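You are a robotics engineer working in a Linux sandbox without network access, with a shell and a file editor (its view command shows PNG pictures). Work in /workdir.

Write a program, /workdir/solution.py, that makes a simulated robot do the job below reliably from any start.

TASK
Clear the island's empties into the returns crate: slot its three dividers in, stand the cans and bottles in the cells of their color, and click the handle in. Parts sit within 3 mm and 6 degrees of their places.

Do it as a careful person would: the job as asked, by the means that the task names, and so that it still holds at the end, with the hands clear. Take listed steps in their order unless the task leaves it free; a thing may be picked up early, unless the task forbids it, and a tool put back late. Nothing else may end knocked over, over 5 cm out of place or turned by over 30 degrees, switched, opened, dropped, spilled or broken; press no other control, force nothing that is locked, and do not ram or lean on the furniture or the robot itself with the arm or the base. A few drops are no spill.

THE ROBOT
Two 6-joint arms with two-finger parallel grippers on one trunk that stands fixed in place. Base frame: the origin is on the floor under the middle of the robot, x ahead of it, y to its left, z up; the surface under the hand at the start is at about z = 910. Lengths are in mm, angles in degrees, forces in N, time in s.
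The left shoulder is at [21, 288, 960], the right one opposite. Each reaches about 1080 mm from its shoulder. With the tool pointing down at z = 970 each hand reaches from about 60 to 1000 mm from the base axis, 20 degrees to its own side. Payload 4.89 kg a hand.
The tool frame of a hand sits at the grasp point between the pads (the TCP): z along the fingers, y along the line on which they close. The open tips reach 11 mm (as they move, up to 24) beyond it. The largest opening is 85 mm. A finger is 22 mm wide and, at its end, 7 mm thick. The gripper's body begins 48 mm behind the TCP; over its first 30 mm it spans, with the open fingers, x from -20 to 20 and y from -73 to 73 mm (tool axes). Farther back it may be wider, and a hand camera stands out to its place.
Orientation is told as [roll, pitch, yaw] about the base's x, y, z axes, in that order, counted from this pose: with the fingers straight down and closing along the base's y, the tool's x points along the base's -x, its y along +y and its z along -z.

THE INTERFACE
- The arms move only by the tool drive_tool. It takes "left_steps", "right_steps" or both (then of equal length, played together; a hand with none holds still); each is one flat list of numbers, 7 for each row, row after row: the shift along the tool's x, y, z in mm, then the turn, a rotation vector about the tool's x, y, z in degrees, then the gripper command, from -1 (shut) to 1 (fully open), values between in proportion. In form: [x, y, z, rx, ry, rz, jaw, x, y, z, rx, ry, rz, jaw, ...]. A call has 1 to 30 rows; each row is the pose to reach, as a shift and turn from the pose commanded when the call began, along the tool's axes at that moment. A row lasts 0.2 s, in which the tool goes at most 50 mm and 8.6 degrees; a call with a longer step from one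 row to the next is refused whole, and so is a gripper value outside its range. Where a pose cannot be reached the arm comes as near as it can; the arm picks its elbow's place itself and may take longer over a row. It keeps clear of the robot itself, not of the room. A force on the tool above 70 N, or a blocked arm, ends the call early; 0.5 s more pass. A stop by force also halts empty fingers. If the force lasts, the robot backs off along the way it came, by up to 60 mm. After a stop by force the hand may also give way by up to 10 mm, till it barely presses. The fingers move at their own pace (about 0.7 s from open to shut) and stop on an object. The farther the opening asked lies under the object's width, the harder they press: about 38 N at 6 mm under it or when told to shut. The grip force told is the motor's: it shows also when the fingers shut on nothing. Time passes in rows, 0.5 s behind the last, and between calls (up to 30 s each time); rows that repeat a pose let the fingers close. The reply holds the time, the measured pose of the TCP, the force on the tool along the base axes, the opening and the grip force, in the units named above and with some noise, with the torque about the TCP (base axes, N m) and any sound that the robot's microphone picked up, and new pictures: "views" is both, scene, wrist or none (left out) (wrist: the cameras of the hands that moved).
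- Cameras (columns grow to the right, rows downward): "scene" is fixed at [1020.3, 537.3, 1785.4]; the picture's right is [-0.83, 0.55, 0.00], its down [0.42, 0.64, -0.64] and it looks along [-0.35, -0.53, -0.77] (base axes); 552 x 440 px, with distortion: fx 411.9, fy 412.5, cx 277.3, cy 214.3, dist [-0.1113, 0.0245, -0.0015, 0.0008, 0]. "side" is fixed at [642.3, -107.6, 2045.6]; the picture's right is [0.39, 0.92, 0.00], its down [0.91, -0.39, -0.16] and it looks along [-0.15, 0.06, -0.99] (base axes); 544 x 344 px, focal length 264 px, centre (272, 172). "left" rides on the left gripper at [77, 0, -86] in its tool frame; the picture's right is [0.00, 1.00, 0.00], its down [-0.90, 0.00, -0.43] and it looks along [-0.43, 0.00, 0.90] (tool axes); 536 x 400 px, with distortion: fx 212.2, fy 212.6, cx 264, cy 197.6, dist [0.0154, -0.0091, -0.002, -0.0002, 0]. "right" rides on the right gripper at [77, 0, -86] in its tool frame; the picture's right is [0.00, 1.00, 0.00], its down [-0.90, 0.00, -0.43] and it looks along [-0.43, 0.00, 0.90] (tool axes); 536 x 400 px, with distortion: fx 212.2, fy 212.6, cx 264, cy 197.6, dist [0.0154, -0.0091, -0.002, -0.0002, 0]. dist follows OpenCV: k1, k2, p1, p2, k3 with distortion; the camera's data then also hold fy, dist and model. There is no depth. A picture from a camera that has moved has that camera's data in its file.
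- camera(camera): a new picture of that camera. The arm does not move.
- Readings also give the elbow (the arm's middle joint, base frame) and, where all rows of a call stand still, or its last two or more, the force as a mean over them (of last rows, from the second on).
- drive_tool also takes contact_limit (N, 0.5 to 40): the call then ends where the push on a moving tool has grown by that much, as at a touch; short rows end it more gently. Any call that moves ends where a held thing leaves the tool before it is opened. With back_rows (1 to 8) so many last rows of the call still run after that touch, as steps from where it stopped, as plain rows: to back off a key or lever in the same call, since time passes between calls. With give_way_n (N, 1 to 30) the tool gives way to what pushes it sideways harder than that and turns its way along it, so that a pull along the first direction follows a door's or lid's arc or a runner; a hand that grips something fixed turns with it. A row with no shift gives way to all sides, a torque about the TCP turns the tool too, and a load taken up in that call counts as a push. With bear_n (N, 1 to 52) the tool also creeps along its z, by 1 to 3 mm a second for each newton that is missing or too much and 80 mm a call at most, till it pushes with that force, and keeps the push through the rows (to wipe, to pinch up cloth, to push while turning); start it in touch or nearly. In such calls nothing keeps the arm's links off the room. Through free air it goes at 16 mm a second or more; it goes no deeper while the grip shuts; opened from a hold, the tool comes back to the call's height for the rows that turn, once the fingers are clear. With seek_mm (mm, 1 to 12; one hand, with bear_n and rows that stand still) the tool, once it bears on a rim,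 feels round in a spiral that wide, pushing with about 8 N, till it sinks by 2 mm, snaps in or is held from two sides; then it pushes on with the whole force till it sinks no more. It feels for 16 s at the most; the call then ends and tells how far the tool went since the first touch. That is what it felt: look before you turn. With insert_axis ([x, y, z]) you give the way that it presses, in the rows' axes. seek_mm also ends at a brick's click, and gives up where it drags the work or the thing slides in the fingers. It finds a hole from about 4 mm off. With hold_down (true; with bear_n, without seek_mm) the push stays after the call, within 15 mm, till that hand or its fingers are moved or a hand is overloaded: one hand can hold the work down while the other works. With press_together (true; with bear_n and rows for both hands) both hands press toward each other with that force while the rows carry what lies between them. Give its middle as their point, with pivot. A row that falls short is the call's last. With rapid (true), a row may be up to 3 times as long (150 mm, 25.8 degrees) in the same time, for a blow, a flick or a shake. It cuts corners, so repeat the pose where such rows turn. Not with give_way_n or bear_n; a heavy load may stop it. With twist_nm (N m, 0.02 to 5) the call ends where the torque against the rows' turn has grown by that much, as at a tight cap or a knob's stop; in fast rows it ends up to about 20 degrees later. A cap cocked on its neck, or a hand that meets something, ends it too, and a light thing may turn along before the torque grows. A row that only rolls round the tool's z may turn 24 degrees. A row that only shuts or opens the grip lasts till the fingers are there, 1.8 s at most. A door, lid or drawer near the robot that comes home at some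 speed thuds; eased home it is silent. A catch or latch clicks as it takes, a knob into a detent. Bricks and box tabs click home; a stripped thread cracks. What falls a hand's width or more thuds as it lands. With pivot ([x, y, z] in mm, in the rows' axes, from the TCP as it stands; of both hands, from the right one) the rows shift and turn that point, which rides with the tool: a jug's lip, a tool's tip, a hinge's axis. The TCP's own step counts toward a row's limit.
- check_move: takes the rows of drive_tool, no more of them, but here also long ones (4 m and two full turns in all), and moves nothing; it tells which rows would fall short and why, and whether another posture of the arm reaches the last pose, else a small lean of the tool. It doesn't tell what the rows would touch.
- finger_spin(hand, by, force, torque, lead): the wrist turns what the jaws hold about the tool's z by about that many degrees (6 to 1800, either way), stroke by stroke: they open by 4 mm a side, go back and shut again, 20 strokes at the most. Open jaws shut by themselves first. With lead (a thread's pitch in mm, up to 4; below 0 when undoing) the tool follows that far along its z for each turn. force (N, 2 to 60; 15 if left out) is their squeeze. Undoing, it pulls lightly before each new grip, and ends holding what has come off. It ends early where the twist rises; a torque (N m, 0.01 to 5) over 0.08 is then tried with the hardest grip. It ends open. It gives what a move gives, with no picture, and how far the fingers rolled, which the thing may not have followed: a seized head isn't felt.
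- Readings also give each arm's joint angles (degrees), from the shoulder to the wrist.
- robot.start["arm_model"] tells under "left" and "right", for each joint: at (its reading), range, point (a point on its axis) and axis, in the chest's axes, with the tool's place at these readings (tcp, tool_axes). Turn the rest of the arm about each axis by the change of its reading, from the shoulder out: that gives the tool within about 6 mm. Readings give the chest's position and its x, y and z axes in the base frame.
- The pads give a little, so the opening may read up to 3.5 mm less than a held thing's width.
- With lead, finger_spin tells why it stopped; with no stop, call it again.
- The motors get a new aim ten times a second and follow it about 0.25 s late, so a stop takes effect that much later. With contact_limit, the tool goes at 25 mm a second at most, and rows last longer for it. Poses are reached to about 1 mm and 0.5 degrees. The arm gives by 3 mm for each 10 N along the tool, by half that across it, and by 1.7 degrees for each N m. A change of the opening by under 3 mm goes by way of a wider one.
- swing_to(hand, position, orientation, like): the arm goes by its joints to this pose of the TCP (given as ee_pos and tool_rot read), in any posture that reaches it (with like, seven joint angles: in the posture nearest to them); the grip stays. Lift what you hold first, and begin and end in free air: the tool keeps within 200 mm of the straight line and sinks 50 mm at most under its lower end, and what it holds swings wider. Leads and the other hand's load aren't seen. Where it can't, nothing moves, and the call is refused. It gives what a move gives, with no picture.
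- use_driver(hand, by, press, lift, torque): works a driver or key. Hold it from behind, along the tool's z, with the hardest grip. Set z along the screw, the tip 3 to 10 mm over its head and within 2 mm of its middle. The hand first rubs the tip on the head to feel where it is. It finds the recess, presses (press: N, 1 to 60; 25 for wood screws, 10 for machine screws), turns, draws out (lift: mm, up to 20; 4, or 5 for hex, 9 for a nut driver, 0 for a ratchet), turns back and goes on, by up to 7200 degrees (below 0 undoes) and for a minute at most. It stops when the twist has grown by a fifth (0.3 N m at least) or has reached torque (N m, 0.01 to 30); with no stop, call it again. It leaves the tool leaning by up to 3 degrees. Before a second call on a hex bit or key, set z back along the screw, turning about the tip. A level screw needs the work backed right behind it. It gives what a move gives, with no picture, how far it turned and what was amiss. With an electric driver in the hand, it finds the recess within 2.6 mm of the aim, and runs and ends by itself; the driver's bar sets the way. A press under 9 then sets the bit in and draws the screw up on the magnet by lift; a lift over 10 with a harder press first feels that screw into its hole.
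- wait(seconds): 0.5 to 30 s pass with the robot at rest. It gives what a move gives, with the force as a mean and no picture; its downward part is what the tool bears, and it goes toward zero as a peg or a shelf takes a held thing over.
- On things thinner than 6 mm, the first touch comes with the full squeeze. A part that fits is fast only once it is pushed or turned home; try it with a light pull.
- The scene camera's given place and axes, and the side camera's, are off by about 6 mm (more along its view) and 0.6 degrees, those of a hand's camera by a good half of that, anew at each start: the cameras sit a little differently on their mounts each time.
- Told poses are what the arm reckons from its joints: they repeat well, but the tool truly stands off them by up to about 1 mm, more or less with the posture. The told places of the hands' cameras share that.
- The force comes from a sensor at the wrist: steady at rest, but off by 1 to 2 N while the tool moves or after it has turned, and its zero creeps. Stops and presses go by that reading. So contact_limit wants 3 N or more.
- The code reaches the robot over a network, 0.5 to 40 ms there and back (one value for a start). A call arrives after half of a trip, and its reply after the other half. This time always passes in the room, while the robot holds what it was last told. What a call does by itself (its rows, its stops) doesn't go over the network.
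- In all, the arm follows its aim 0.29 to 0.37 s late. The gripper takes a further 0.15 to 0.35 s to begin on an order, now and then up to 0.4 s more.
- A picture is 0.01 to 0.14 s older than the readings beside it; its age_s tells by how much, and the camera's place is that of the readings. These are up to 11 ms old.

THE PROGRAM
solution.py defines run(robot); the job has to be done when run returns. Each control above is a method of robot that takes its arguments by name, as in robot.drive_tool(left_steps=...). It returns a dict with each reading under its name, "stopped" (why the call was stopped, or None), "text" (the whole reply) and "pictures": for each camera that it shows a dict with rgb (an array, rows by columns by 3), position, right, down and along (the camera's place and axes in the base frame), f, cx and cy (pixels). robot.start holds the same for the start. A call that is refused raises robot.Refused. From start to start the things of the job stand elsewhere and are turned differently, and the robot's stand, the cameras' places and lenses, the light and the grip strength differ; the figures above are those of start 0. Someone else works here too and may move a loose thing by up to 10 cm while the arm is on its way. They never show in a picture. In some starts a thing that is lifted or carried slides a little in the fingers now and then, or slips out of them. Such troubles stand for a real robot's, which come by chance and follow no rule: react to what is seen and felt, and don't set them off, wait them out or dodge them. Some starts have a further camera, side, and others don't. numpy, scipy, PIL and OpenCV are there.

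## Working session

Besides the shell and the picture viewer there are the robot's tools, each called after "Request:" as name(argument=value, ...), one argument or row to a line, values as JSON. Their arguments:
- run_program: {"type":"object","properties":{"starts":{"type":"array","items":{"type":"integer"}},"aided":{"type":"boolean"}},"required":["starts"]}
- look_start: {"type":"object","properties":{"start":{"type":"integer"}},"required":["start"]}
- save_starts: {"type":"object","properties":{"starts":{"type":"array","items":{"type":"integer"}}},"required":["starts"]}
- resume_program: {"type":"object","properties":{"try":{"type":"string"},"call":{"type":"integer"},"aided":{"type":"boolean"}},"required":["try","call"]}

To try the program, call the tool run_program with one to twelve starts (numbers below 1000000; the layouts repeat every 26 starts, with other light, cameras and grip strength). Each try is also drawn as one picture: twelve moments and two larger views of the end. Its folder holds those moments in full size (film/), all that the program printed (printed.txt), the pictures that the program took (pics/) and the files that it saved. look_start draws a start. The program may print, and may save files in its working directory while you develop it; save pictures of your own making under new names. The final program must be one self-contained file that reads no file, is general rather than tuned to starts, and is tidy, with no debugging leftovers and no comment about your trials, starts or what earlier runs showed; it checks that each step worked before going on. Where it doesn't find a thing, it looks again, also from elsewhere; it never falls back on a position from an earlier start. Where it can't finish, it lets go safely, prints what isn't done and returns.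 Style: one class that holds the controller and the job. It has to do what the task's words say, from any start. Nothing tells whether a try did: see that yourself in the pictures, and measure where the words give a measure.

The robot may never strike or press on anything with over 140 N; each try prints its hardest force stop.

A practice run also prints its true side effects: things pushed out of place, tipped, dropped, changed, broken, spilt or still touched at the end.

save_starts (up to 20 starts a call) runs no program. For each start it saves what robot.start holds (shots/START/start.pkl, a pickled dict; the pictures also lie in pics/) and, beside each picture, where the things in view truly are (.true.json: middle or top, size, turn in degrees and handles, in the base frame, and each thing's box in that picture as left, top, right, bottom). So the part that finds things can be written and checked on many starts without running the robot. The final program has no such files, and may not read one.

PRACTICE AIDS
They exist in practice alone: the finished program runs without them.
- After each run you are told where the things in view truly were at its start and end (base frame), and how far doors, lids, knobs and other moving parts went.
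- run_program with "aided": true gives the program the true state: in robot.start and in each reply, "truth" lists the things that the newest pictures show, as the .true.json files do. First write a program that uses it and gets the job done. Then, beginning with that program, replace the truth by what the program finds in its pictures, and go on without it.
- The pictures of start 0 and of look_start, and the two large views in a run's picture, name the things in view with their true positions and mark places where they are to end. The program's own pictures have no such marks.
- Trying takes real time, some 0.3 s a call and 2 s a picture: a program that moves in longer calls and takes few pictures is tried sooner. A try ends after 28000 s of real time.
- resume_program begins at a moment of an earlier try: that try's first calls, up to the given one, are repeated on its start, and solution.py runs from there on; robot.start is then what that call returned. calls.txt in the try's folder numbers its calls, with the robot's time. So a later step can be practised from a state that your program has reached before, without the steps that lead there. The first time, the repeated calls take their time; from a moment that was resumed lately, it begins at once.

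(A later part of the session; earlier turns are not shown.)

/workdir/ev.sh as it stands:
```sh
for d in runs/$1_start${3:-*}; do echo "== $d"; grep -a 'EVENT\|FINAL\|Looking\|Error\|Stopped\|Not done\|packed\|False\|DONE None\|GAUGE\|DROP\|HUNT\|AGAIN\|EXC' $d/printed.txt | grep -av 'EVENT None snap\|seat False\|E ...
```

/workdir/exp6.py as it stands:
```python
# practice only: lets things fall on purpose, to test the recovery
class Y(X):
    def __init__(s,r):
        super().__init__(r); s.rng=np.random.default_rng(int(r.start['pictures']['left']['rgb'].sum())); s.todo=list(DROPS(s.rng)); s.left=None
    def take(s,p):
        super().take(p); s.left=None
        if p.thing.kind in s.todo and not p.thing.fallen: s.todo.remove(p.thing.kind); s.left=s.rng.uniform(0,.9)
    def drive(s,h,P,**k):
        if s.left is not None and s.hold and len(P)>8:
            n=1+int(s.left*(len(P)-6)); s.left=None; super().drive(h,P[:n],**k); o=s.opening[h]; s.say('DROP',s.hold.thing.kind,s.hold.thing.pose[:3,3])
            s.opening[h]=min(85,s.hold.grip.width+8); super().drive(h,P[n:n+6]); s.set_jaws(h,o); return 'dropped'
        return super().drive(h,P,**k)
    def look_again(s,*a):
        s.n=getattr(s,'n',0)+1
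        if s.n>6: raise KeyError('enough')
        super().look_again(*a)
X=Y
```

Request:
run_program(
  starts=[120,121,122,124,125,127,128,129],
  aided=true,
)

```text
start 120: the program ran to its end; ended at 850 s after 300 calls; force stops 0; side effects: none; picture: runs/020_start120/film.png
truly, at the start (base frame, mm): returns crate middle [721.0, 63.0, 1018.0], turned 83.0 degrees; long divider middle [696.0, -201.0, 949.0], turned 81.0 degrees; short divider middle [765.0, -211.0, 949.0], turned 81.0 degrees; short divider middle [731.0, -206.0, 949.0], turned 81.0 degrees; soda can middle [888.0, 268.0, 971.0], turned 67.0 degrees; soda can middle [763.0, 410.0, 971.0], turned -33.0 degrees; soda can middle [445.0, -127.0, 971.0], turned -116.0 degrees; soda can middle [688.0, 527.0, 971.0], turned 178.0 degrees; empty water bottle middle [310.0, 104.0, 1010.0], turned -124.0 degrees; empty water bottle middle [539.0, -29.0, 1010.0], turned -172.0 degrees; handle bar middle [936.0, -102.0, 919.0], turned -63.0 degrees; bottle cap middle [539.0, -29.0, 1108.0], turned -172.0 degrees; bottle cap middle [310.0, 104.0, 1108.0], turned -124.0 degrees; chip bag middle [505.0, 275.0, 945.0]; apple middle [511.0, 92.0, 944.0], turned 120.0 degrees; slotted block middle [742.0, -208.0, 922.0], turned 81.0 degrees
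truly, at the end (base frame, mm): returns crate middle [719.0, 66.0, 1018.0], turned 83.0 degrees; long divider middle [719.0, 65.0, 950.0], turned 83.0 degrees; short divider middle [714.0, 27.0, 950.0], turned -7.0 degrees; short divider middle [724.0, 105.0, 950.0], turned -7.0 degrees; soda can middle [670.0, -7.0, 980.0], turned 74.0 degrees; soda can middle [748.0, -17.0, 980.0], turned -115.0 degrees; soda can middle [758.0, 61.0, 980.0], turned -13.0 degrees; soda can middle [682.0, 70.0, 980.0], turned 66.0 degrees; empty water bottle middle [769.0, 139.0, 1019.0], turned -13.0 degrees; empty water bottle middle [690.0, 148.0, 1019.0], turned -155.0 degrees; handle bar middle [936.0, -102.0, 919.0], turned -63.0 degrees
truly, parts that move: tongs arm turns from 0 (shut) to 8 (open) degrees: -0 at the start, -0 to -0 on the way, -0 at the end

start 121: the program ran to its end; ended at 1196 s after 386 calls; force stops 0; side effects: water bottle/cap was dropped, not set down; picture: runs/020_start121/film.png
truly, at the start (base frame, mm): returns crate middle [628.0, 174.0, 1018.0], turned 84.0 degrees; long divider middle [591.0, -163.0, 949.0], turned 101.0 degrees; short divider middle [660.0, -149.0, 949.0], turned 101.0 degrees; short divider middle [625.0, -156.0, 949.0], turned 101.0 degrees; soda can middle [839.0, -63.0, 971.0], turned 152.0 degrees; soda can middle [866.0, 295.0, 971.0], turned 152.0 degrees; soda can middle [469.0, -56.0, 971.0], turned 100.0 degrees; soda can middle [733.0, 400.0, 971.0], turned 67.0 degrees; empty water bottle middle [338.0, -11.0, 1010.0], turned 90.0 degrees; empty water bottle middle [445.0, 64.0, 1010.0], turned -87.0 degrees; handle bar middle [691.0, -143.0, 927.0], turned 101.0 degrees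; bottle cap middle [445.0, 64.0, 1108.0], turned -87.0 degrees; bottle cap middle [338.0, -11.0, 1108.0], turned 90.0 degrees; apple middle [461.0, 191.0, 944.0], turned 120.0 degrees; chip bag middle [455.0, 375.0, 945.0]; slotted block middle [637.0, -154.0, 922.0], turned 101.0 degrees
truly, at the end (base frame, mm): returns crate middle [624.0, 178.0, 1018.0], turned 83.0 degrees; long divider middle [623.0, 178.0, 950.0], turned 83.0 degrees; short divider middle [619.0, 139.0, 950.0], turned -7.0 degrees; short divider middle [629.0, 217.0, 950.0], turned 173.0 degrees; soda can middle [575.0, 105.0, 980.0], turned 115.0 degrees; soda can middle [653.0, 94.0, 980.0], turned 40.0 degrees; soda can middle [577.0, 13.0, 942.0], turned 100.0 degrees; soda can middle [663.0, 172.0, 980.0], turned -60.0 degrees; empty water bottle middle [672.0, 249.0, 1019.0], turned -157.0 degrees; empty water bottle middle [594.0, 261.0, 1019.0], turned -116.0 degrees; handle bar middle [691.0, -143.0, 927.0], turned 101.0 degrees; bottle cap middle [594.0, 261.0, 1117.0], turned -116.0 degrees; bottle cap middle [672.0, 249.0, 1117.0], turned -157.0 degrees

start 122: the program ran to its end; ended at 1499 s after 435 calls; force stops 0; side effects: water bottle/cap was dropped, not set down; picture: runs/020_start122/film.png
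truly, at the start (base frame, mm): returns crate middle [681.0, 27.0, 1018.0], turned 91.0 degrees; long divider middle [759.0, -240.0, 949.0], turned 88.0 degrees; short divider middle [829.0, -242.0, 949.0], turned 88.0 degrees; short divider middle [794.0, -241.0, 949.0], turned 88.0 degrees; soda can middle [843.0, 224.0, 971.0], turned 18.0 degrees; soda can middle [714.0, 233.0, 971.0], turned -42.0 degrees; soda can middle [496.0, -276.0, 971.0], turned -13.0 degrees; soda can middle [690.0, 379.0, 971.0], turned 124.0 degrees; empty water bottle middle [304.0, -55.0, 1010.0], turned 73.0 degrees; empty water bottle middle [493.0, -98.0, 1010.0], turned -17.0 degrees; handle bar middle [630.0, -277.0, 919.0], turned -79.0 degrees; bottle cap middle [493.0, -98.0, 1108.0], turned -17.0 degrees; bottle cap middle [304.0, -55.0, 1108.0], turned 73.0 degrees; chip bag middle [505.0, 225.0, 945.0]; apple middle [511.0, 42.0, 944.0], turned 120.0 degrees
truly, at the end (base frame, mm): returns crate middle [679.0, 31.0, 1018.0], turned 91.0 degrees; long divider middle [679.0, 32.0, 950.0], turned 91.0 degrees; short divider middle [678.0, 71.0, 950.0], turned -179.0 degrees; short divider middle [680.0, -8.0, 950.0], turned -179.0 degrees; soda can middle [720.0, -48.0, 980.0], turned -11.0 degrees; soda can middle [639.0, 31.0, 980.0], turned 169.0 degrees; soda can middle [718.0, 32.0, 980.0], turned -84.0 degrees; empty water bottle middle [616.0, 241.0, 941.0], turned -32.0 degrees; empty water bottle middle [715.0, 110.0, 1019.0], turned 89.0 degrees; handle bar middle [630.0, -277.0, 919.0], turned -79.0 degrees
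truly, parts that move: tongs arm turns from 0 (shut) to 8 (open) degrees: -0 at the start, -0 to -0 on the way, -0 at the end

start 124: the program ran to its end; ended at 833 s after 278 calls; force stops 0; side effects: water bottle/cap was dropped, not set down; picture: runs/020_start124/film.png
truly, at the start (base frame, mm): returns crate middle [727.0, 99.0, 1018.0], turned 95.0 degrees; long divider middle [732.0, -209.0, 949.0], turned 87.0 degrees; short divider middle [802.0, -212.0, 949.0], turned 87.0 degrees; short divider middle [767.0, -210.0, 949.0], turned 87.0 degrees; soda can middle [982.0, -160.0, 971.0], turned 128.0 degrees; soda can middle [972.0, 384.0, 971.0], turned -60.0 degrees; soda can middle [568.0, -37.0, 971.0], turned 179.0 degrees; soda can middle [851.0, 328.0, 971.0], turned 127.0 degrees; empty water bottle middle [436.0, 207.0, 1010.0], turned -90.0 degrees; empty water bottle middle [639.0, -128.0, 1010.0], turned 118.0 degrees; handle bar middle [834.0, -213.0, 927.0], turned 87.0 degrees; bottle cap middle [639.0, -128.0, 1108.0], turned 118.0 degrees; tongs arm middle [468.0, 700.0, 983.0], turned to -0.0 degrees (shut 0.0, open 8.0); serving tongs middle [455.0, 711.0, 986.0], turned -135.0 degrees; dried mango jar lid middle [472.0, 885.0, 1097.0], turned 90.0 degrees; mesh cup middle [470.0, 714.0, 963.0], turned 90.0 degrees
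truly, at the end (base frame, mm): returns crate middle [726.0, 100.0, 1018.0], turned 95.0 degrees; long divider middle [726.0, 101.0, 950.0], turned 95.0 degrees; short divider middle [723.0, 140.0, 950.0], turned 5.0 degrees; short divider middle [730.0, 61.0, 950.0], turned 5.0 degrees; soda can middle [693.0, 18.0, 980.0], turned 57.0 degrees; soda can middle [773.0, 25.0, 980.0], turned -175.0 degrees; soda can middle [687.0, 98.0, 980.0], turned -161.0 degrees; soda can middle [765.0, 104.0, 980.0], turned 0.0 degrees; empty water bottle middle [759.0, 182.0, 1019.0], turned 35.0 degrees; empty water bottle middle [681.0, 177.0, 1019.0], turned -4.0 degrees; handle bar middle [834.0, -213.0, 927.0], turned 87.0 degrees
truly, parts that move: tongs arm turns from 0 (shut) to 8 (open) degrees: -0 at the start, -0 to -0 on the way, -0 at the end

start 125: the program ran to its end; ended at 774 s after 288 calls; force stops 0; side effects: none; picture: runs/020_start125/film.png
truly, at the start (base frame, mm): returns crate middle [637.0, 150.0, 1018.0], turned 88.0 degrees; long divider middle [582.0, -150.0, 949.0], turned 89.0 degrees; short divider middle [652.0, -151.0, 949.0], turned 89.0 degrees; short divider middle [617.0, -151.0, 949.0], turned 89.0 degrees; soda can middle [853.0, 151.0, 971.0], turned 55.0 degrees; soda can middle [738.0, 525.0, 971.0], turned -135.0 degrees; soda can middle [465.0, -4.0, 971.0], turned 38.0 degrees; soda can middle [755.0, 387.0, 971.0], turned -90.0 degrees; empty water bottle middle [353.0, -124.0, 1010.0], turned -123.0 degrees; empty water bottle middle [298.0, 85.0, 1010.0], turned -29.0 degrees; handle bar middle [862.0, -98.0, 919.0], turned 130.0 degrees; bottle cap middle [353.0, -124.0, 1108.0],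 turned -123.0 degrees; apple middle [461.0, 191.0, 944.0], turned 120.0 degrees; bottle cap middle [298.0, 85.0, 1108.0], turned -29.0 degrees; chip bag middle [455.0, 375.0, 945.0]; slotted block middle [629.0, -151.0, 922.0], turned 89.0 degrees
truly, at the end (base frame, mm): returns crate middle [633.0, 153.0, 1018.0], turned 88.0 degrees; long divider middle [632.0, 152.0, 950.0], turned 88.0 degrees; short divider middle [631.0, 113.0, 950.0], turned 179.0 degrees; short divider middle [634.0, 192.0, 950.0], turned -2.0 degrees; soda can middle [667.0, 69.0, 980.0], turned 40.0 degrees; soda can middle [738.0, 525.0, 971.0], turned -135.0 degrees; soda can middle [672.0, 151.0, 980.0], turned 172.0 degrees; soda can middle [593.0, 154.0, 980.0], turned -167.0 degrees; empty water bottle middle [353.0, -124.0, 1010.0], turned -123.0 degrees; empty water bottle middle [298.0, 85.0, 1010.0], turned -29.0 degrees; handle bar middle [862.0, -98.0, 919.0], turned 130.0 degrees; bottle cap middle [353.0, -124.0, 1108.0], turned -123.0 degrees; bottle cap middle [298.0, 85.0, 1108.0], turned -29.0 degrees

start 127: the program ran to its end; ended at 883 s after 294 calls; force stops 0; side effects: water bottle/cap was dropped, not set down; picture: runs/020_start127/film.png
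truly, at the start (base frame, mm): returns crate middle [680.0, 171.0, 1018.0], turned 93.0 degrees; long divider middle [693.0, -154.0, 949.0], turned 88.0 degrees; short divider middle [763.0, -156.0, 949.0], turned 88.0 degrees; short divider middle [728.0, -155.0, 949.0], turned 88.0 degrees; soda can middle [941.0, -99.0, 971.0], turned -13.0 degrees; soda can middle [764.0, 393.0, 971.0], turned -47.0 degrees; soda can middle [380.0, -17.0, 971.0], turned 116.0 degrees; soda can middle [838.0, 139.0, 971.0], turned -23.0 degrees; empty water bottle middle [559.0, -78.0, 1010.0], turned 90.0 degrees; empty water bottle middle [554.0, -274.0, 1010.0], turned -148.0 degrees; handle bar middle [373.0, -105.0, 919.0], turned 177.0 degrees; bottle cap middle [554.0, -274.0, 1108.0], turned -148.0 degrees; bottle cap middle [559.0, -78.0, 1108.0], turned 90.0 degrees; apple middle [511.0, 141.0, 944.0], turned 120.0 degrees; chip bag middle [505.0, 325.0, 945.0]; slotted block middle [740.0, -155.0, 922.0], turned 88.0 degrees
truly, at the end (base frame, mm): returns crate middle [675.0, 171.0, 1018.0], turned 93.0 degrees; long divider middle [675.0, 171.0, 950.0], turned -87.0 degrees; short divider middle [673.0, 210.0, 950.0], turned 3.0 degrees; short divider middle [677.0, 132.0, 950.0], turned -176.0 degrees; soda can middle [640.0, 88.0, 980.0], turned -115.0 degrees; soda can middle [719.0, 95.0, 980.0], turned -110.0 degrees; soda can middle [713.0, 173.0, 980.0], turned -106.0 degrees; soda can middle [635.0, 170.0, 980.0], turned 55.0 degrees; empty water bottle middle [710.0, 252.0, 1019.0], turned 102.0 degrees; empty water bottle middle [630.0, 247.0, 1019.0], turned -10.0 degrees; handle bar middle [373.0, -105.0, 919.0], turned 177.0 degrees; bottle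 cap middle [630.0, 247.0, 1117.0], turned -10.0 degrees
truly, parts that move: tongs arm turns from 0 (shut) to 8 (open) degrees: -0 at the start, -0 to -0 on the way, -0 at the end

start 128: the program ran to its end; ended at 849 s after 270 calls; force stops 0; side effects: none; picture: runs/020_start128/film.png
truly, at the start (base frame, mm): returns crate middle [666.0, 137.0, 1018.0], turned 90.0 degrees; long divider middle [730.0, -232.0, 949.0], turned 115.0 degrees; short divider middle [794.0, -203.0, 949.0], turned 115.0 degrees; short divider middle [762.0, -217.0, 949.0], turned 115.0 degrees; soda can middle [897.0, 36.0, 971.0], turned -72.0 degrees; soda can middle [875.0, 271.0, 971.0], turned 0.0 degrees; soda can middle [493.0, -165.0, 971.0], turned -164.0 degrees; soda can middle [560.0, 461.0, 971.0], turned -66.0 degrees; empty water bottle middle [359.0, 149.0, 1010.0], turned 172.0 degrees; empty water bottle middle [605.0, -121.0, 1010.0], turned -61.0 degrees; handle bar middle [823.0, -189.0, 927.0], turned 115.0 degrees; bottle cap middle [359.0, 149.0, 1108.0], turned 172.0 degrees; bottle cap middle [605.0, -121.0, 1108.0], turned -61.0 degrees; apple middle [511.0, 141.0, 944.0], turned 120.0 degrees; slotted block middle [772.0, -212.0, 922.0], turned 115.0 degrees; chip bag middle [505.0, 325.0, 945.0]
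truly, at the end (base frame, mm): returns crate middle [663.0, 138.0, 1018.0], turned 90.0 degrees; long divider middle [663.0, 138.0, 950.0], turned -90.0 degrees; short divider middle [663.0, 177.0, 950.0], turned 0.0 degrees; short divider middle [664.0, 98.0, 950.0], turned 0.0 degrees; soda can middle [897.0, 36.0, 971.0], turned -72.0 degrees; soda can middle [875.0, 271.0, 971.0], turned 0.0 degrees; soda can middle [401.0, -44.0, 942.0], turned -103.0 degrees; soda can middle [703.0, 138.0, 980.0], turned -125.0 degrees; empty water bottle middle [359.0, 149.0, 1010.0], turned 172.0 degrees; empty water bottle middle [605.0, -121.0, 1010.0], turned -61.0 degrees; handle bar middle [823.0, -189.0, 927.0], turned 115.0 degrees; bottle cap middle [359.0, 149.0, 1108.0], turned 172.0 degrees; apple middle [511.0, 141.0, 944.0], turned 120.0 degrees; bottle cap middle [605.0, -121.0, 1108.0], turned -61.0 degrees; chip bag middle [505.0, 325.0, 945.0]
truly, parts that move: tongs arm turns from 0 (shut) to 8 (open) degrees: -0 at the start, -0 to -0 on the way, -0 at the end

start 129: the program ran to its end; ended at 1336 s after 405 calls; force stops 0; side effects: water bottle/cap was dropped, not set down; picture: runs/020_start129/film.png
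truly, at the start (base frame, mm): returns crate middle [692.0, 15.0, 1018.0], turned 102.0 degrees; long divider middle [659.0, -299.0, 949.0], turned 107.0 degrees; short divider middle [726.0, -279.0, 949.0], turned 107.0 degrees; short divider middle [693.0, -289.0, 949.0], turned 107.0 degrees; soda can middle [873.0, -63.0, 971.0], turned -12.0 degrees; soda can middle [892.0, 191.0, 971.0], turned -112.0 degrees; soda can middle [458.0, -276.0, 971.0], turned 82.0 degrees; soda can middle [713.0, 353.0, 971.0], turned 49.0 degrees; empty water bottle middle [477.0, -94.0, 1010.0], turned 85.0 degrees; empty water bottle middle [561.0, -190.0, 1010.0], turned 23.0 degrees; handle bar middle [757.0, -270.0, 927.0], turned 107.0 degrees; bottle cap middle [477.0, -94.0, 1108.0], turned 85.0 degrees; bottle cap middle [561.0, -190.0, 1108.0], turned 23.0 degrees; apple middle [511.0, 42.0, 944.0], turned 120.0 degrees; chip bag middle [505.0, 225.0, 945.0]
truly, at the end (base frame, mm): returns crate middle [691.0, 17.0, 1018.0], turned 102.0 degrees; long divider middle [691.0, 16.0, 950.0], turned -78.0 degrees; short divider middle [700.0, -22.0, 950.0], turned 13.0 degrees; short divider middle [683.0, 55.0, 950.0], turned 12.0 degrees; soda can middle [747.0, -52.0, 980.0], turned -120.0 degrees; soda can middle [670.0, -70.0, 980.0], turned -127.0 degrees; soda can middle [653.0, 8.0, 980.0], turned 94.0 degrees; soda can middle [730.0, 24.0, 980.0], turned -73.0 degrees; empty water bottle middle [912.0, 103.0, 941.0], turned -71.0 degrees; empty water bottle middle [712.0, 101.0, 1019.0], turned 66.0 degrees; handle bar middle [757.0, -269.0, 927.0], turned 107.0 degrees
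truly, parts that move: tongs arm turns from 0 (shut) to 8 (open) degrees: -0 at the start, -0 to -0 on the way, -0 at the end
```

```bash
cd /workdir; sh ev.sh 020 30 | grep -v 'EVENT touch\|GAUGE'
```

```text
== runs/020_start120
t311 DROP green [ 443.9 -126.9 1026.7]
Looking again: the left hand didn't arrive: dropped.
t574 DROP bottle [ 707.5   51.8 1192.5]
t576    l hover EVENT None thud   err [ 0.2 -0.   1.3] at [ 762.5  135.4 1227.6] F [1.9, 0.0, 3.8] gap 37.6 0.0
Looking again: the left hand didn't arrive: dropped.
t671 HUNT bottle 3 ('bottle off [-0.8  0.8 -0.1] 0.0 tilt 90/90', array([939.8, 122.7, 940.3]), ['0.49 #64', '0.68 #65', '0.63 #66'])
t760    DONE None mis 6.7 bottle off [ 1.  -0.5  0. ] 0.0 tilt 0/0
The crate is packed.
FINAL 10 lon1.0 sho0.2 sho0.2 can0.4 can0.4 can0.2 can2.4 bot0.9 bot1.4 han337.8
== runs/020_start121
t342 DROP green [ 468.9  -55.4 1061. ]
t343    l hover EVENT None thud   err [ 0.1  0.1 -0.2] at [ 468.7  -55.5 1228.6] F [0.2, -0.4, -0.3] gap 73.0 0.0
Looking again: the left hand didn't arrive: dropped.
t418 HUNT green 3 ('green off [-1.6 -0.1 -2.5] 0.0 tilt 90/91', array([579.2,  15. , 942.1]), ['0.26 #38', '0.46 #39', '0.54 #40'])
t633 DROP bottle [ 350.2  185.2 1250.3]
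t635    l hover EVENT None thud   err [-0.1 -0.2  0.3] at [ 526.3  221.4 1274. ] F [0.3, -1.1, 4.3] gap 38.0 0.0
Looking again: the left hand didn't arrive: dropped.
t710 HUNT green 3 ('green off [ 1.5 -0.  -2.4] 0.0 tilt 90/91', array([579.1,  14.9, 942. ]), ['0.45 #63', '0.57 #64', '0.27 #65'])
t814 AGAIN ('crate', 'green', 'red', 'bottle')
t883 HUNT green 3 ('green off [ 1.3  0.4 -2.5] -0.0 tilt 90/91', array([579.2,  14.7, 942.4]), ['0.46 #82', '0.61 #83', '0.45 #84'])
t935 AGAIN ('crate', 'green', 'red', 'bottle')
t1005 HUNT green 3 ('green off [ 1.2  0.3 -2.4] 0.0 tilt 90/91', array([579.2,  14.6, 942.3]), ['0.61 #99', '0.45 #100', '0.48 #101'])
t1059 AGAIN ('crate', 'green', 'red', 'bottle')
t1129 HUNT green 3 ('green off [ 1.6 -0.1 -2.4] 0.0 tilt 90/91', array([579.1,  15. , 941.9]), ['0.48 #116', '0.57 #117', '0.30 #118'])
Stopped: a green can isn't to be found or to be reached.
Not done: green can.
FINAL 10 lon1.0 sho0.2 sho0.2 can0.4 can0.6 can99.2 can1.0 bot2.6 bot0.9 han378.5
== runs/020_start122
t428 DROP red [ 774.    74.2 1142.7]
t431    l hover EVENT None thud, thud   err [-0.  -0.2 -0. ] at [ 719.4  -46.9 1150.3] F [0.9, 0.4, 0.2] gap 62.0 0.1
Looking again: the left hand didn't arrive: dropped.
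t536 HUNT red 6 False
t653 DROP bottle [ 693.4  320.  1189.2]
t655    l hover EVENT None thud   err [-0.4 -0.4 -0.1] at [ 743.1  177.8 1242.7] F [-3.6, -2.0, 0.7] gap 38.2 0.1
Looking again: the left hand didn't arrive: dropped.
t754 HUNT red 6 False
t801 HUNT bottle 3 ('bottle off [ 0.  -0.4  1.5] 0.0 tilt 90/90', array([616.8, 242.2, 940.6]), ['0.50 #72', '0.43 #74', '0.59 #73'])
t865 AGAIN ('crate', 'green', 'red', 'bottle')
t959 HUNT red 6 False
t1003 HUNT bottle 3 ('bottle off [0.  1.2 0.7] 0.0 tilt 90/90', array([616.3, 241.7, 939.8]), ['0.51 #93', '0.49 #95', '0.51 #94'])
t1046 AGAIN ('crate', 'green', 'red', 'bottle')
t1135 HUNT red 6 False
t1183 HUNT bottle 3 ('bottle off [0.3 0.3 1. ] 0.0 tilt 90/90', array([616.3, 241.9, 940.6]), ['0.51 #116', '0.41 #117', '0.53 #118'])
t1239 AGAIN ('crate', 'green', 'red', 'bottle')
t1332 HUNT red 6 False
t1462 HUNT bottle 12 False
Stopped: a red can isn't to be found or to be reached.
Not done: red can, bottle.
FINAL 9 lon1.0 sho0.5 sho0.5 can1.1 can1.1 can0.5 bot154.8 bot1.8 han368.9
== runs/020_start124
t349 DROP green [ 851.3  328.1 1031.3]
Looking again: the left hand didn't arrive: dropped.
t670 DROP bottle [ 601.1  -66.5 1129.4]
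t672    l hover EVENT None thud   err [ 0.7 -0.5  0.9] at [ 627.    61.1 1292.9] F [0.9, -0.1, -0.7] gap 38.0 0.0
Looking again: the left hand didn't arrive: dropped.
The crate is packed.
FINAL 10 lon1.0 sho0.6 sho0.9 can0.1 can1.4 can1.2 can0.9 bot0.1 bot1.6 han381.3
== runs/020_start125
t414 DROP red [ 667.4   72.1 1270.6]
t416    l hover EVENT None thud   err [-0.2 -0.1  0.9] at [ 667.1   71.8 1127.9] F [-0.4, 0.2, 0.6] gap 73.1 0.1
Looking again: the left hand didn't arrive: dropped.
t496 HUNT red 3 ('red off [ 0.4 -0.4  0.1] 0.0 tilt 25/25', array([678.4,  63.9, 984.1]), ['0.80 #46', '0.78 #47', '0.49 #48'])
t550    DONE None mis 6.0 red off [-0.7 -1.2  0. ] 0.0 tilt 0/0
t605    DONE None mis 4.2 red off [-0.4 -1.5  0. ] 0.0 tilt 0/0
t658    DONE None mis 4.2 red off [-0.3 -1.7  0. ] 0.0 tilt 0/0
t712    DONE None mis 4.1 red off [-0.5 -1.2  0. ] 0.0 tilt 0/0
t765    DONE None mis 5.2 red off [-0.  -1.7  0. ] 0.0 tilt 0/0
Stopped: too many tries with the red can have failed.
Not done: red can, bottle.
FINAL 10 lon1.4 sho0.6 sho0.9 can3.9 can379.5 can0.5 can0.9 bot433.0 bot334.0 han392.7
== runs/020_start127
t440    near False 0.00 #37 moved 0.0 red off [73.6  1.9  0. ] 0.0 tilt 0/0 !!!!
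Looking again: the red can isn't where it was.
t519 DROP red [ 812.1  335.3 1104.3]
t521    l hover EVENT None thud   err [-0.3 -0.9  0.5] at [ 792.7  283.7 1158.1] F [-2.5, -2.0, -1.6] gap 73.3 0.2
Looking again: the left hand didn't arrive: dropped.
t722 DROP bottle [ 487.7   -7.  1183.8]
t724    l hover EVENT None thud   err [-0.4  0.  -0. ] at [ 454.1   25.8 1343.1] F [3.0, 3.1, 2.1] gap 38.1 0.0
Looking again: the left hand didn't arrive: dropped.
The crate is packed.
FINAL 10 lon0.0 sho0.6 sho0.6 can1.8 can0.5 can1.5 can1.5 bot0.3 bot1.0 han454.1
== runs/020_start128
t335 DROP green [ 515.8  -56.5 1091.9]
t336    l hover EVENT None thud   err [ 0.7 -0.4 -0. ] at [ 526.    -1.6 1172.5] F [-3.3, 4.4, 1.2] gap 72.8 0.1
Looking again: the left hand didn't arrive: dropped.
t404 HUNT green 3 ('green off [-0.   0.9 -2. ] 0.0 tilt 90/92', array([399.1, -43.6, 941. ]), ['0.37 #38', '0.55 #39', '0.54 #40'])
t475    r near EVENT None None  REACH err [ -1.1 -12.8  20.3] at [319.  -38.3 984. ] F [0.7, -0.6, -0.2] gap 85.2 0.0
Looking again: the right hand didn't arrive: it fell short.
t550 HUNT green 3 ('green off [ 0.1  1.1 -1.5] 0.0 tilt 90/92', array([399.6, -43.5, 940.9]), ['0.35 #53', '0.54 #54', '0.57 #55'])
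t562    r near EVENT None None  REACH err [-0.1 -3.6  6.1] at [320.5 -28.8 969.2] F [1.4, -1.0, 0.1] gap 85.2 0.1
Looking again: the right hand didn't arrive: it fell short.
t645 HUNT green 3 ('green off [0.  0.  1.5] 0.0 tilt 90/89', array([402.4, -44.3, 942. ]), ['0.54 #64', '0.55 #65', '0.47 #66'])
Looking again: the fingers missed the green can.
Looking once more: the right hand didn't arrive: it fell short.
t675 AGAIN
t747 HUNT green 3 ('green off [ 0.1  1.7 -1.5] 0.0 tilt 90/91', array([399.6, -43.6, 940.3]), ['0.40 #76', '0.56 #77', '0.59 #78'])
t758    r near EVENT None None  REACH err [ 1.5 -4.2  6.7] at [322.4 -29.  969.9] F [-0.9, -1.1, -0.1] gap 85.2 0.1
Looking again: the right hand didn't arrive: it fell short.
t836 HUNT green 3 ('green off [-0.8  0.5 -1.9] 0.0 tilt 90/92', array([399. , -44.4, 941.4]), ['0.38 #87', '0.61 #88', '0.52 #89'])
t847    r near EVENT None None  REACH err [ 2.5 -2.5  5.7] at [322.3 -29.6 969.7] F [-0.2, 0.5, 0.0] gap 85.2 0.1
Looking again: the right hand didn't arrive: it fell short.
EXC Traceback (most recent call last):
    raise RuntimeError(f"the {hand} hand didn't arrive: {stopped or 'it fell short'}")
RuntimeError: the right hand didn't arrive: it fell short
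    if s.n>6: raise KeyError('enough')
KeyError: 'enough'
FINAL 10 lon0.0 sho0.6 sho0.8 can195.4 can217.8 can248.6 can0.6 bot272.5 bot338.2 han410.2
== runs/020_start129
t421 DROP red [ 752.5   38.1 1145.3]
Looking again: the left hand didn't arrive: dropped.
t507 HUNT red 3 ('red off [0.3 0.4 0.2] 0.0 tilt 90/90', array([ 983.9, -193.3,  942.4]), ['0.68 #46', '0.58 #47', '0.42 #48'])
t703 DROP bottle [ 783.2   55.2 1174.6]
t706    l hover EVENT None thud, thud   err [ 0.3 -0.   0.6] at [ 760.7  112.1 1222.7] F [-1.4, 1.8, -0.4] gap 38.1 0.1
Looking again: the left hand didn't arrive: dropped.
t786 HUNT bottle 3 ('bottle off [0.2 1.6 1.1] 0.0 tilt 90/90', array([911. , 102.3, 939.4]), ['0.53 #68', '0.55 #69', '0.55 #70'])
t844 AGAIN ('crate', 'green', 'red', 'bottle')
t924 HUNT bottle 3 ('bottle off [0.3 1.5 1. ] 0.0 tilt 90/90', array([911.1, 102.2, 939.5]), ['0.54 #83', '0.56 #84', '0.55 #85'])
t1007 AGAIN ('crate', 'green', 'red', 'bottle')
t1086 HUNT bottle 3 ('bottle off [0.2 1.5 1.1] 0.0 tilt 90/90', array([911.1, 102.3, 939.6]), ['0.52 #100', '0.55 #101', '0.53 #102'])
t1174 AGAIN ('crate', 'green', 'red', 'bottle')
t1257 HUNT bottle 3 ('bottle off [0.5 1.5 1. ] 0.0 tilt 90/90', array([911.2, 102.2, 939.5]), ['0.58 #117', '0.52 #118', '0.52 #119'])
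Stopped: a bottle isn't to be found or to be reached.
Not done: bottle.
FINAL 10 lon1.0 sho0.6 sho0.8 can0.5 can1.4 can0.7 can1.6 bot214.2 bot1.7 han349.1
```

```bash
cd /workdir && ls && wc -l src/* && cat mk.sh mkd.sh ev.sh
```

```text
all.py
base.py
clean_v1.py
cut.py
dv.py
ed.py
eps
ev.sh
exp3.py
exp4.py
exp5.py
exp6.py
exp7.py
fake.py
fake3.py
fake4.py
lay.py
m1.py
m10.py
m11.py
m12.py
m13.py
m14.py
m15.py
m2.py
m3.py
m4.py
m5.py
m6.py
m7.py
m8.py
m9.py
mk.sh
mkd.sh
mont.py
n1.py
n10.py
n11.py
n2.py
n3.py
n4.py
n5.py
n6.py
n7.py
n8.py
n9.py
o0.txt
o1.txt
pics
rl.py
rl_a.txt
runs
shots
solution.py
src
src_bak1
src_bak2
src_bak3
start0
t1.py
t2.py
t3.py
tw.py
two.sh
v
vt.py
xl11.npy
xl6.npy
  436 src/a_geom.py
  395 src/b_plan.py
  118 src/c_view.py
  140 src/d_fit.py
  283 src/d_look.py
  571 src/e_job.py
 1943 total
#!/bin/sh
# mk.sh [x]: assemble solution.py (x: with logging)
cat src/a_geom.py src/b_plan.py src/c_view.py src/d_fit.py src/d_look.py src/e_job.py > solution.py
[ -n "$1" ] && cat exp5.py >> solution.py
python3 -c "import ast;ast.parse(open('solution.py').read())"
./mk.sh x; cat exp6.py >> solution.py; echo "MOST_TRIES=12" >> solution.py; echo "def DROPS(r): return $1" >> solution.py
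for d in runs/$1_start${3:-*}; do echo "== $d"; grep -a 'EVENT\|FINAL\|Looking\|Error\|Stopped\|Not done\|packed\|False\|DONE None\|GAUGE\|DROP\|HUNT\|AGAIN\|EXC' $d/printed.txt | grep -av 'EVENT None snap\|seat False\|EVENT stopped.*held thing\|AGAIN ()' | cut -c1-150 | head -${2:-6}; done
```

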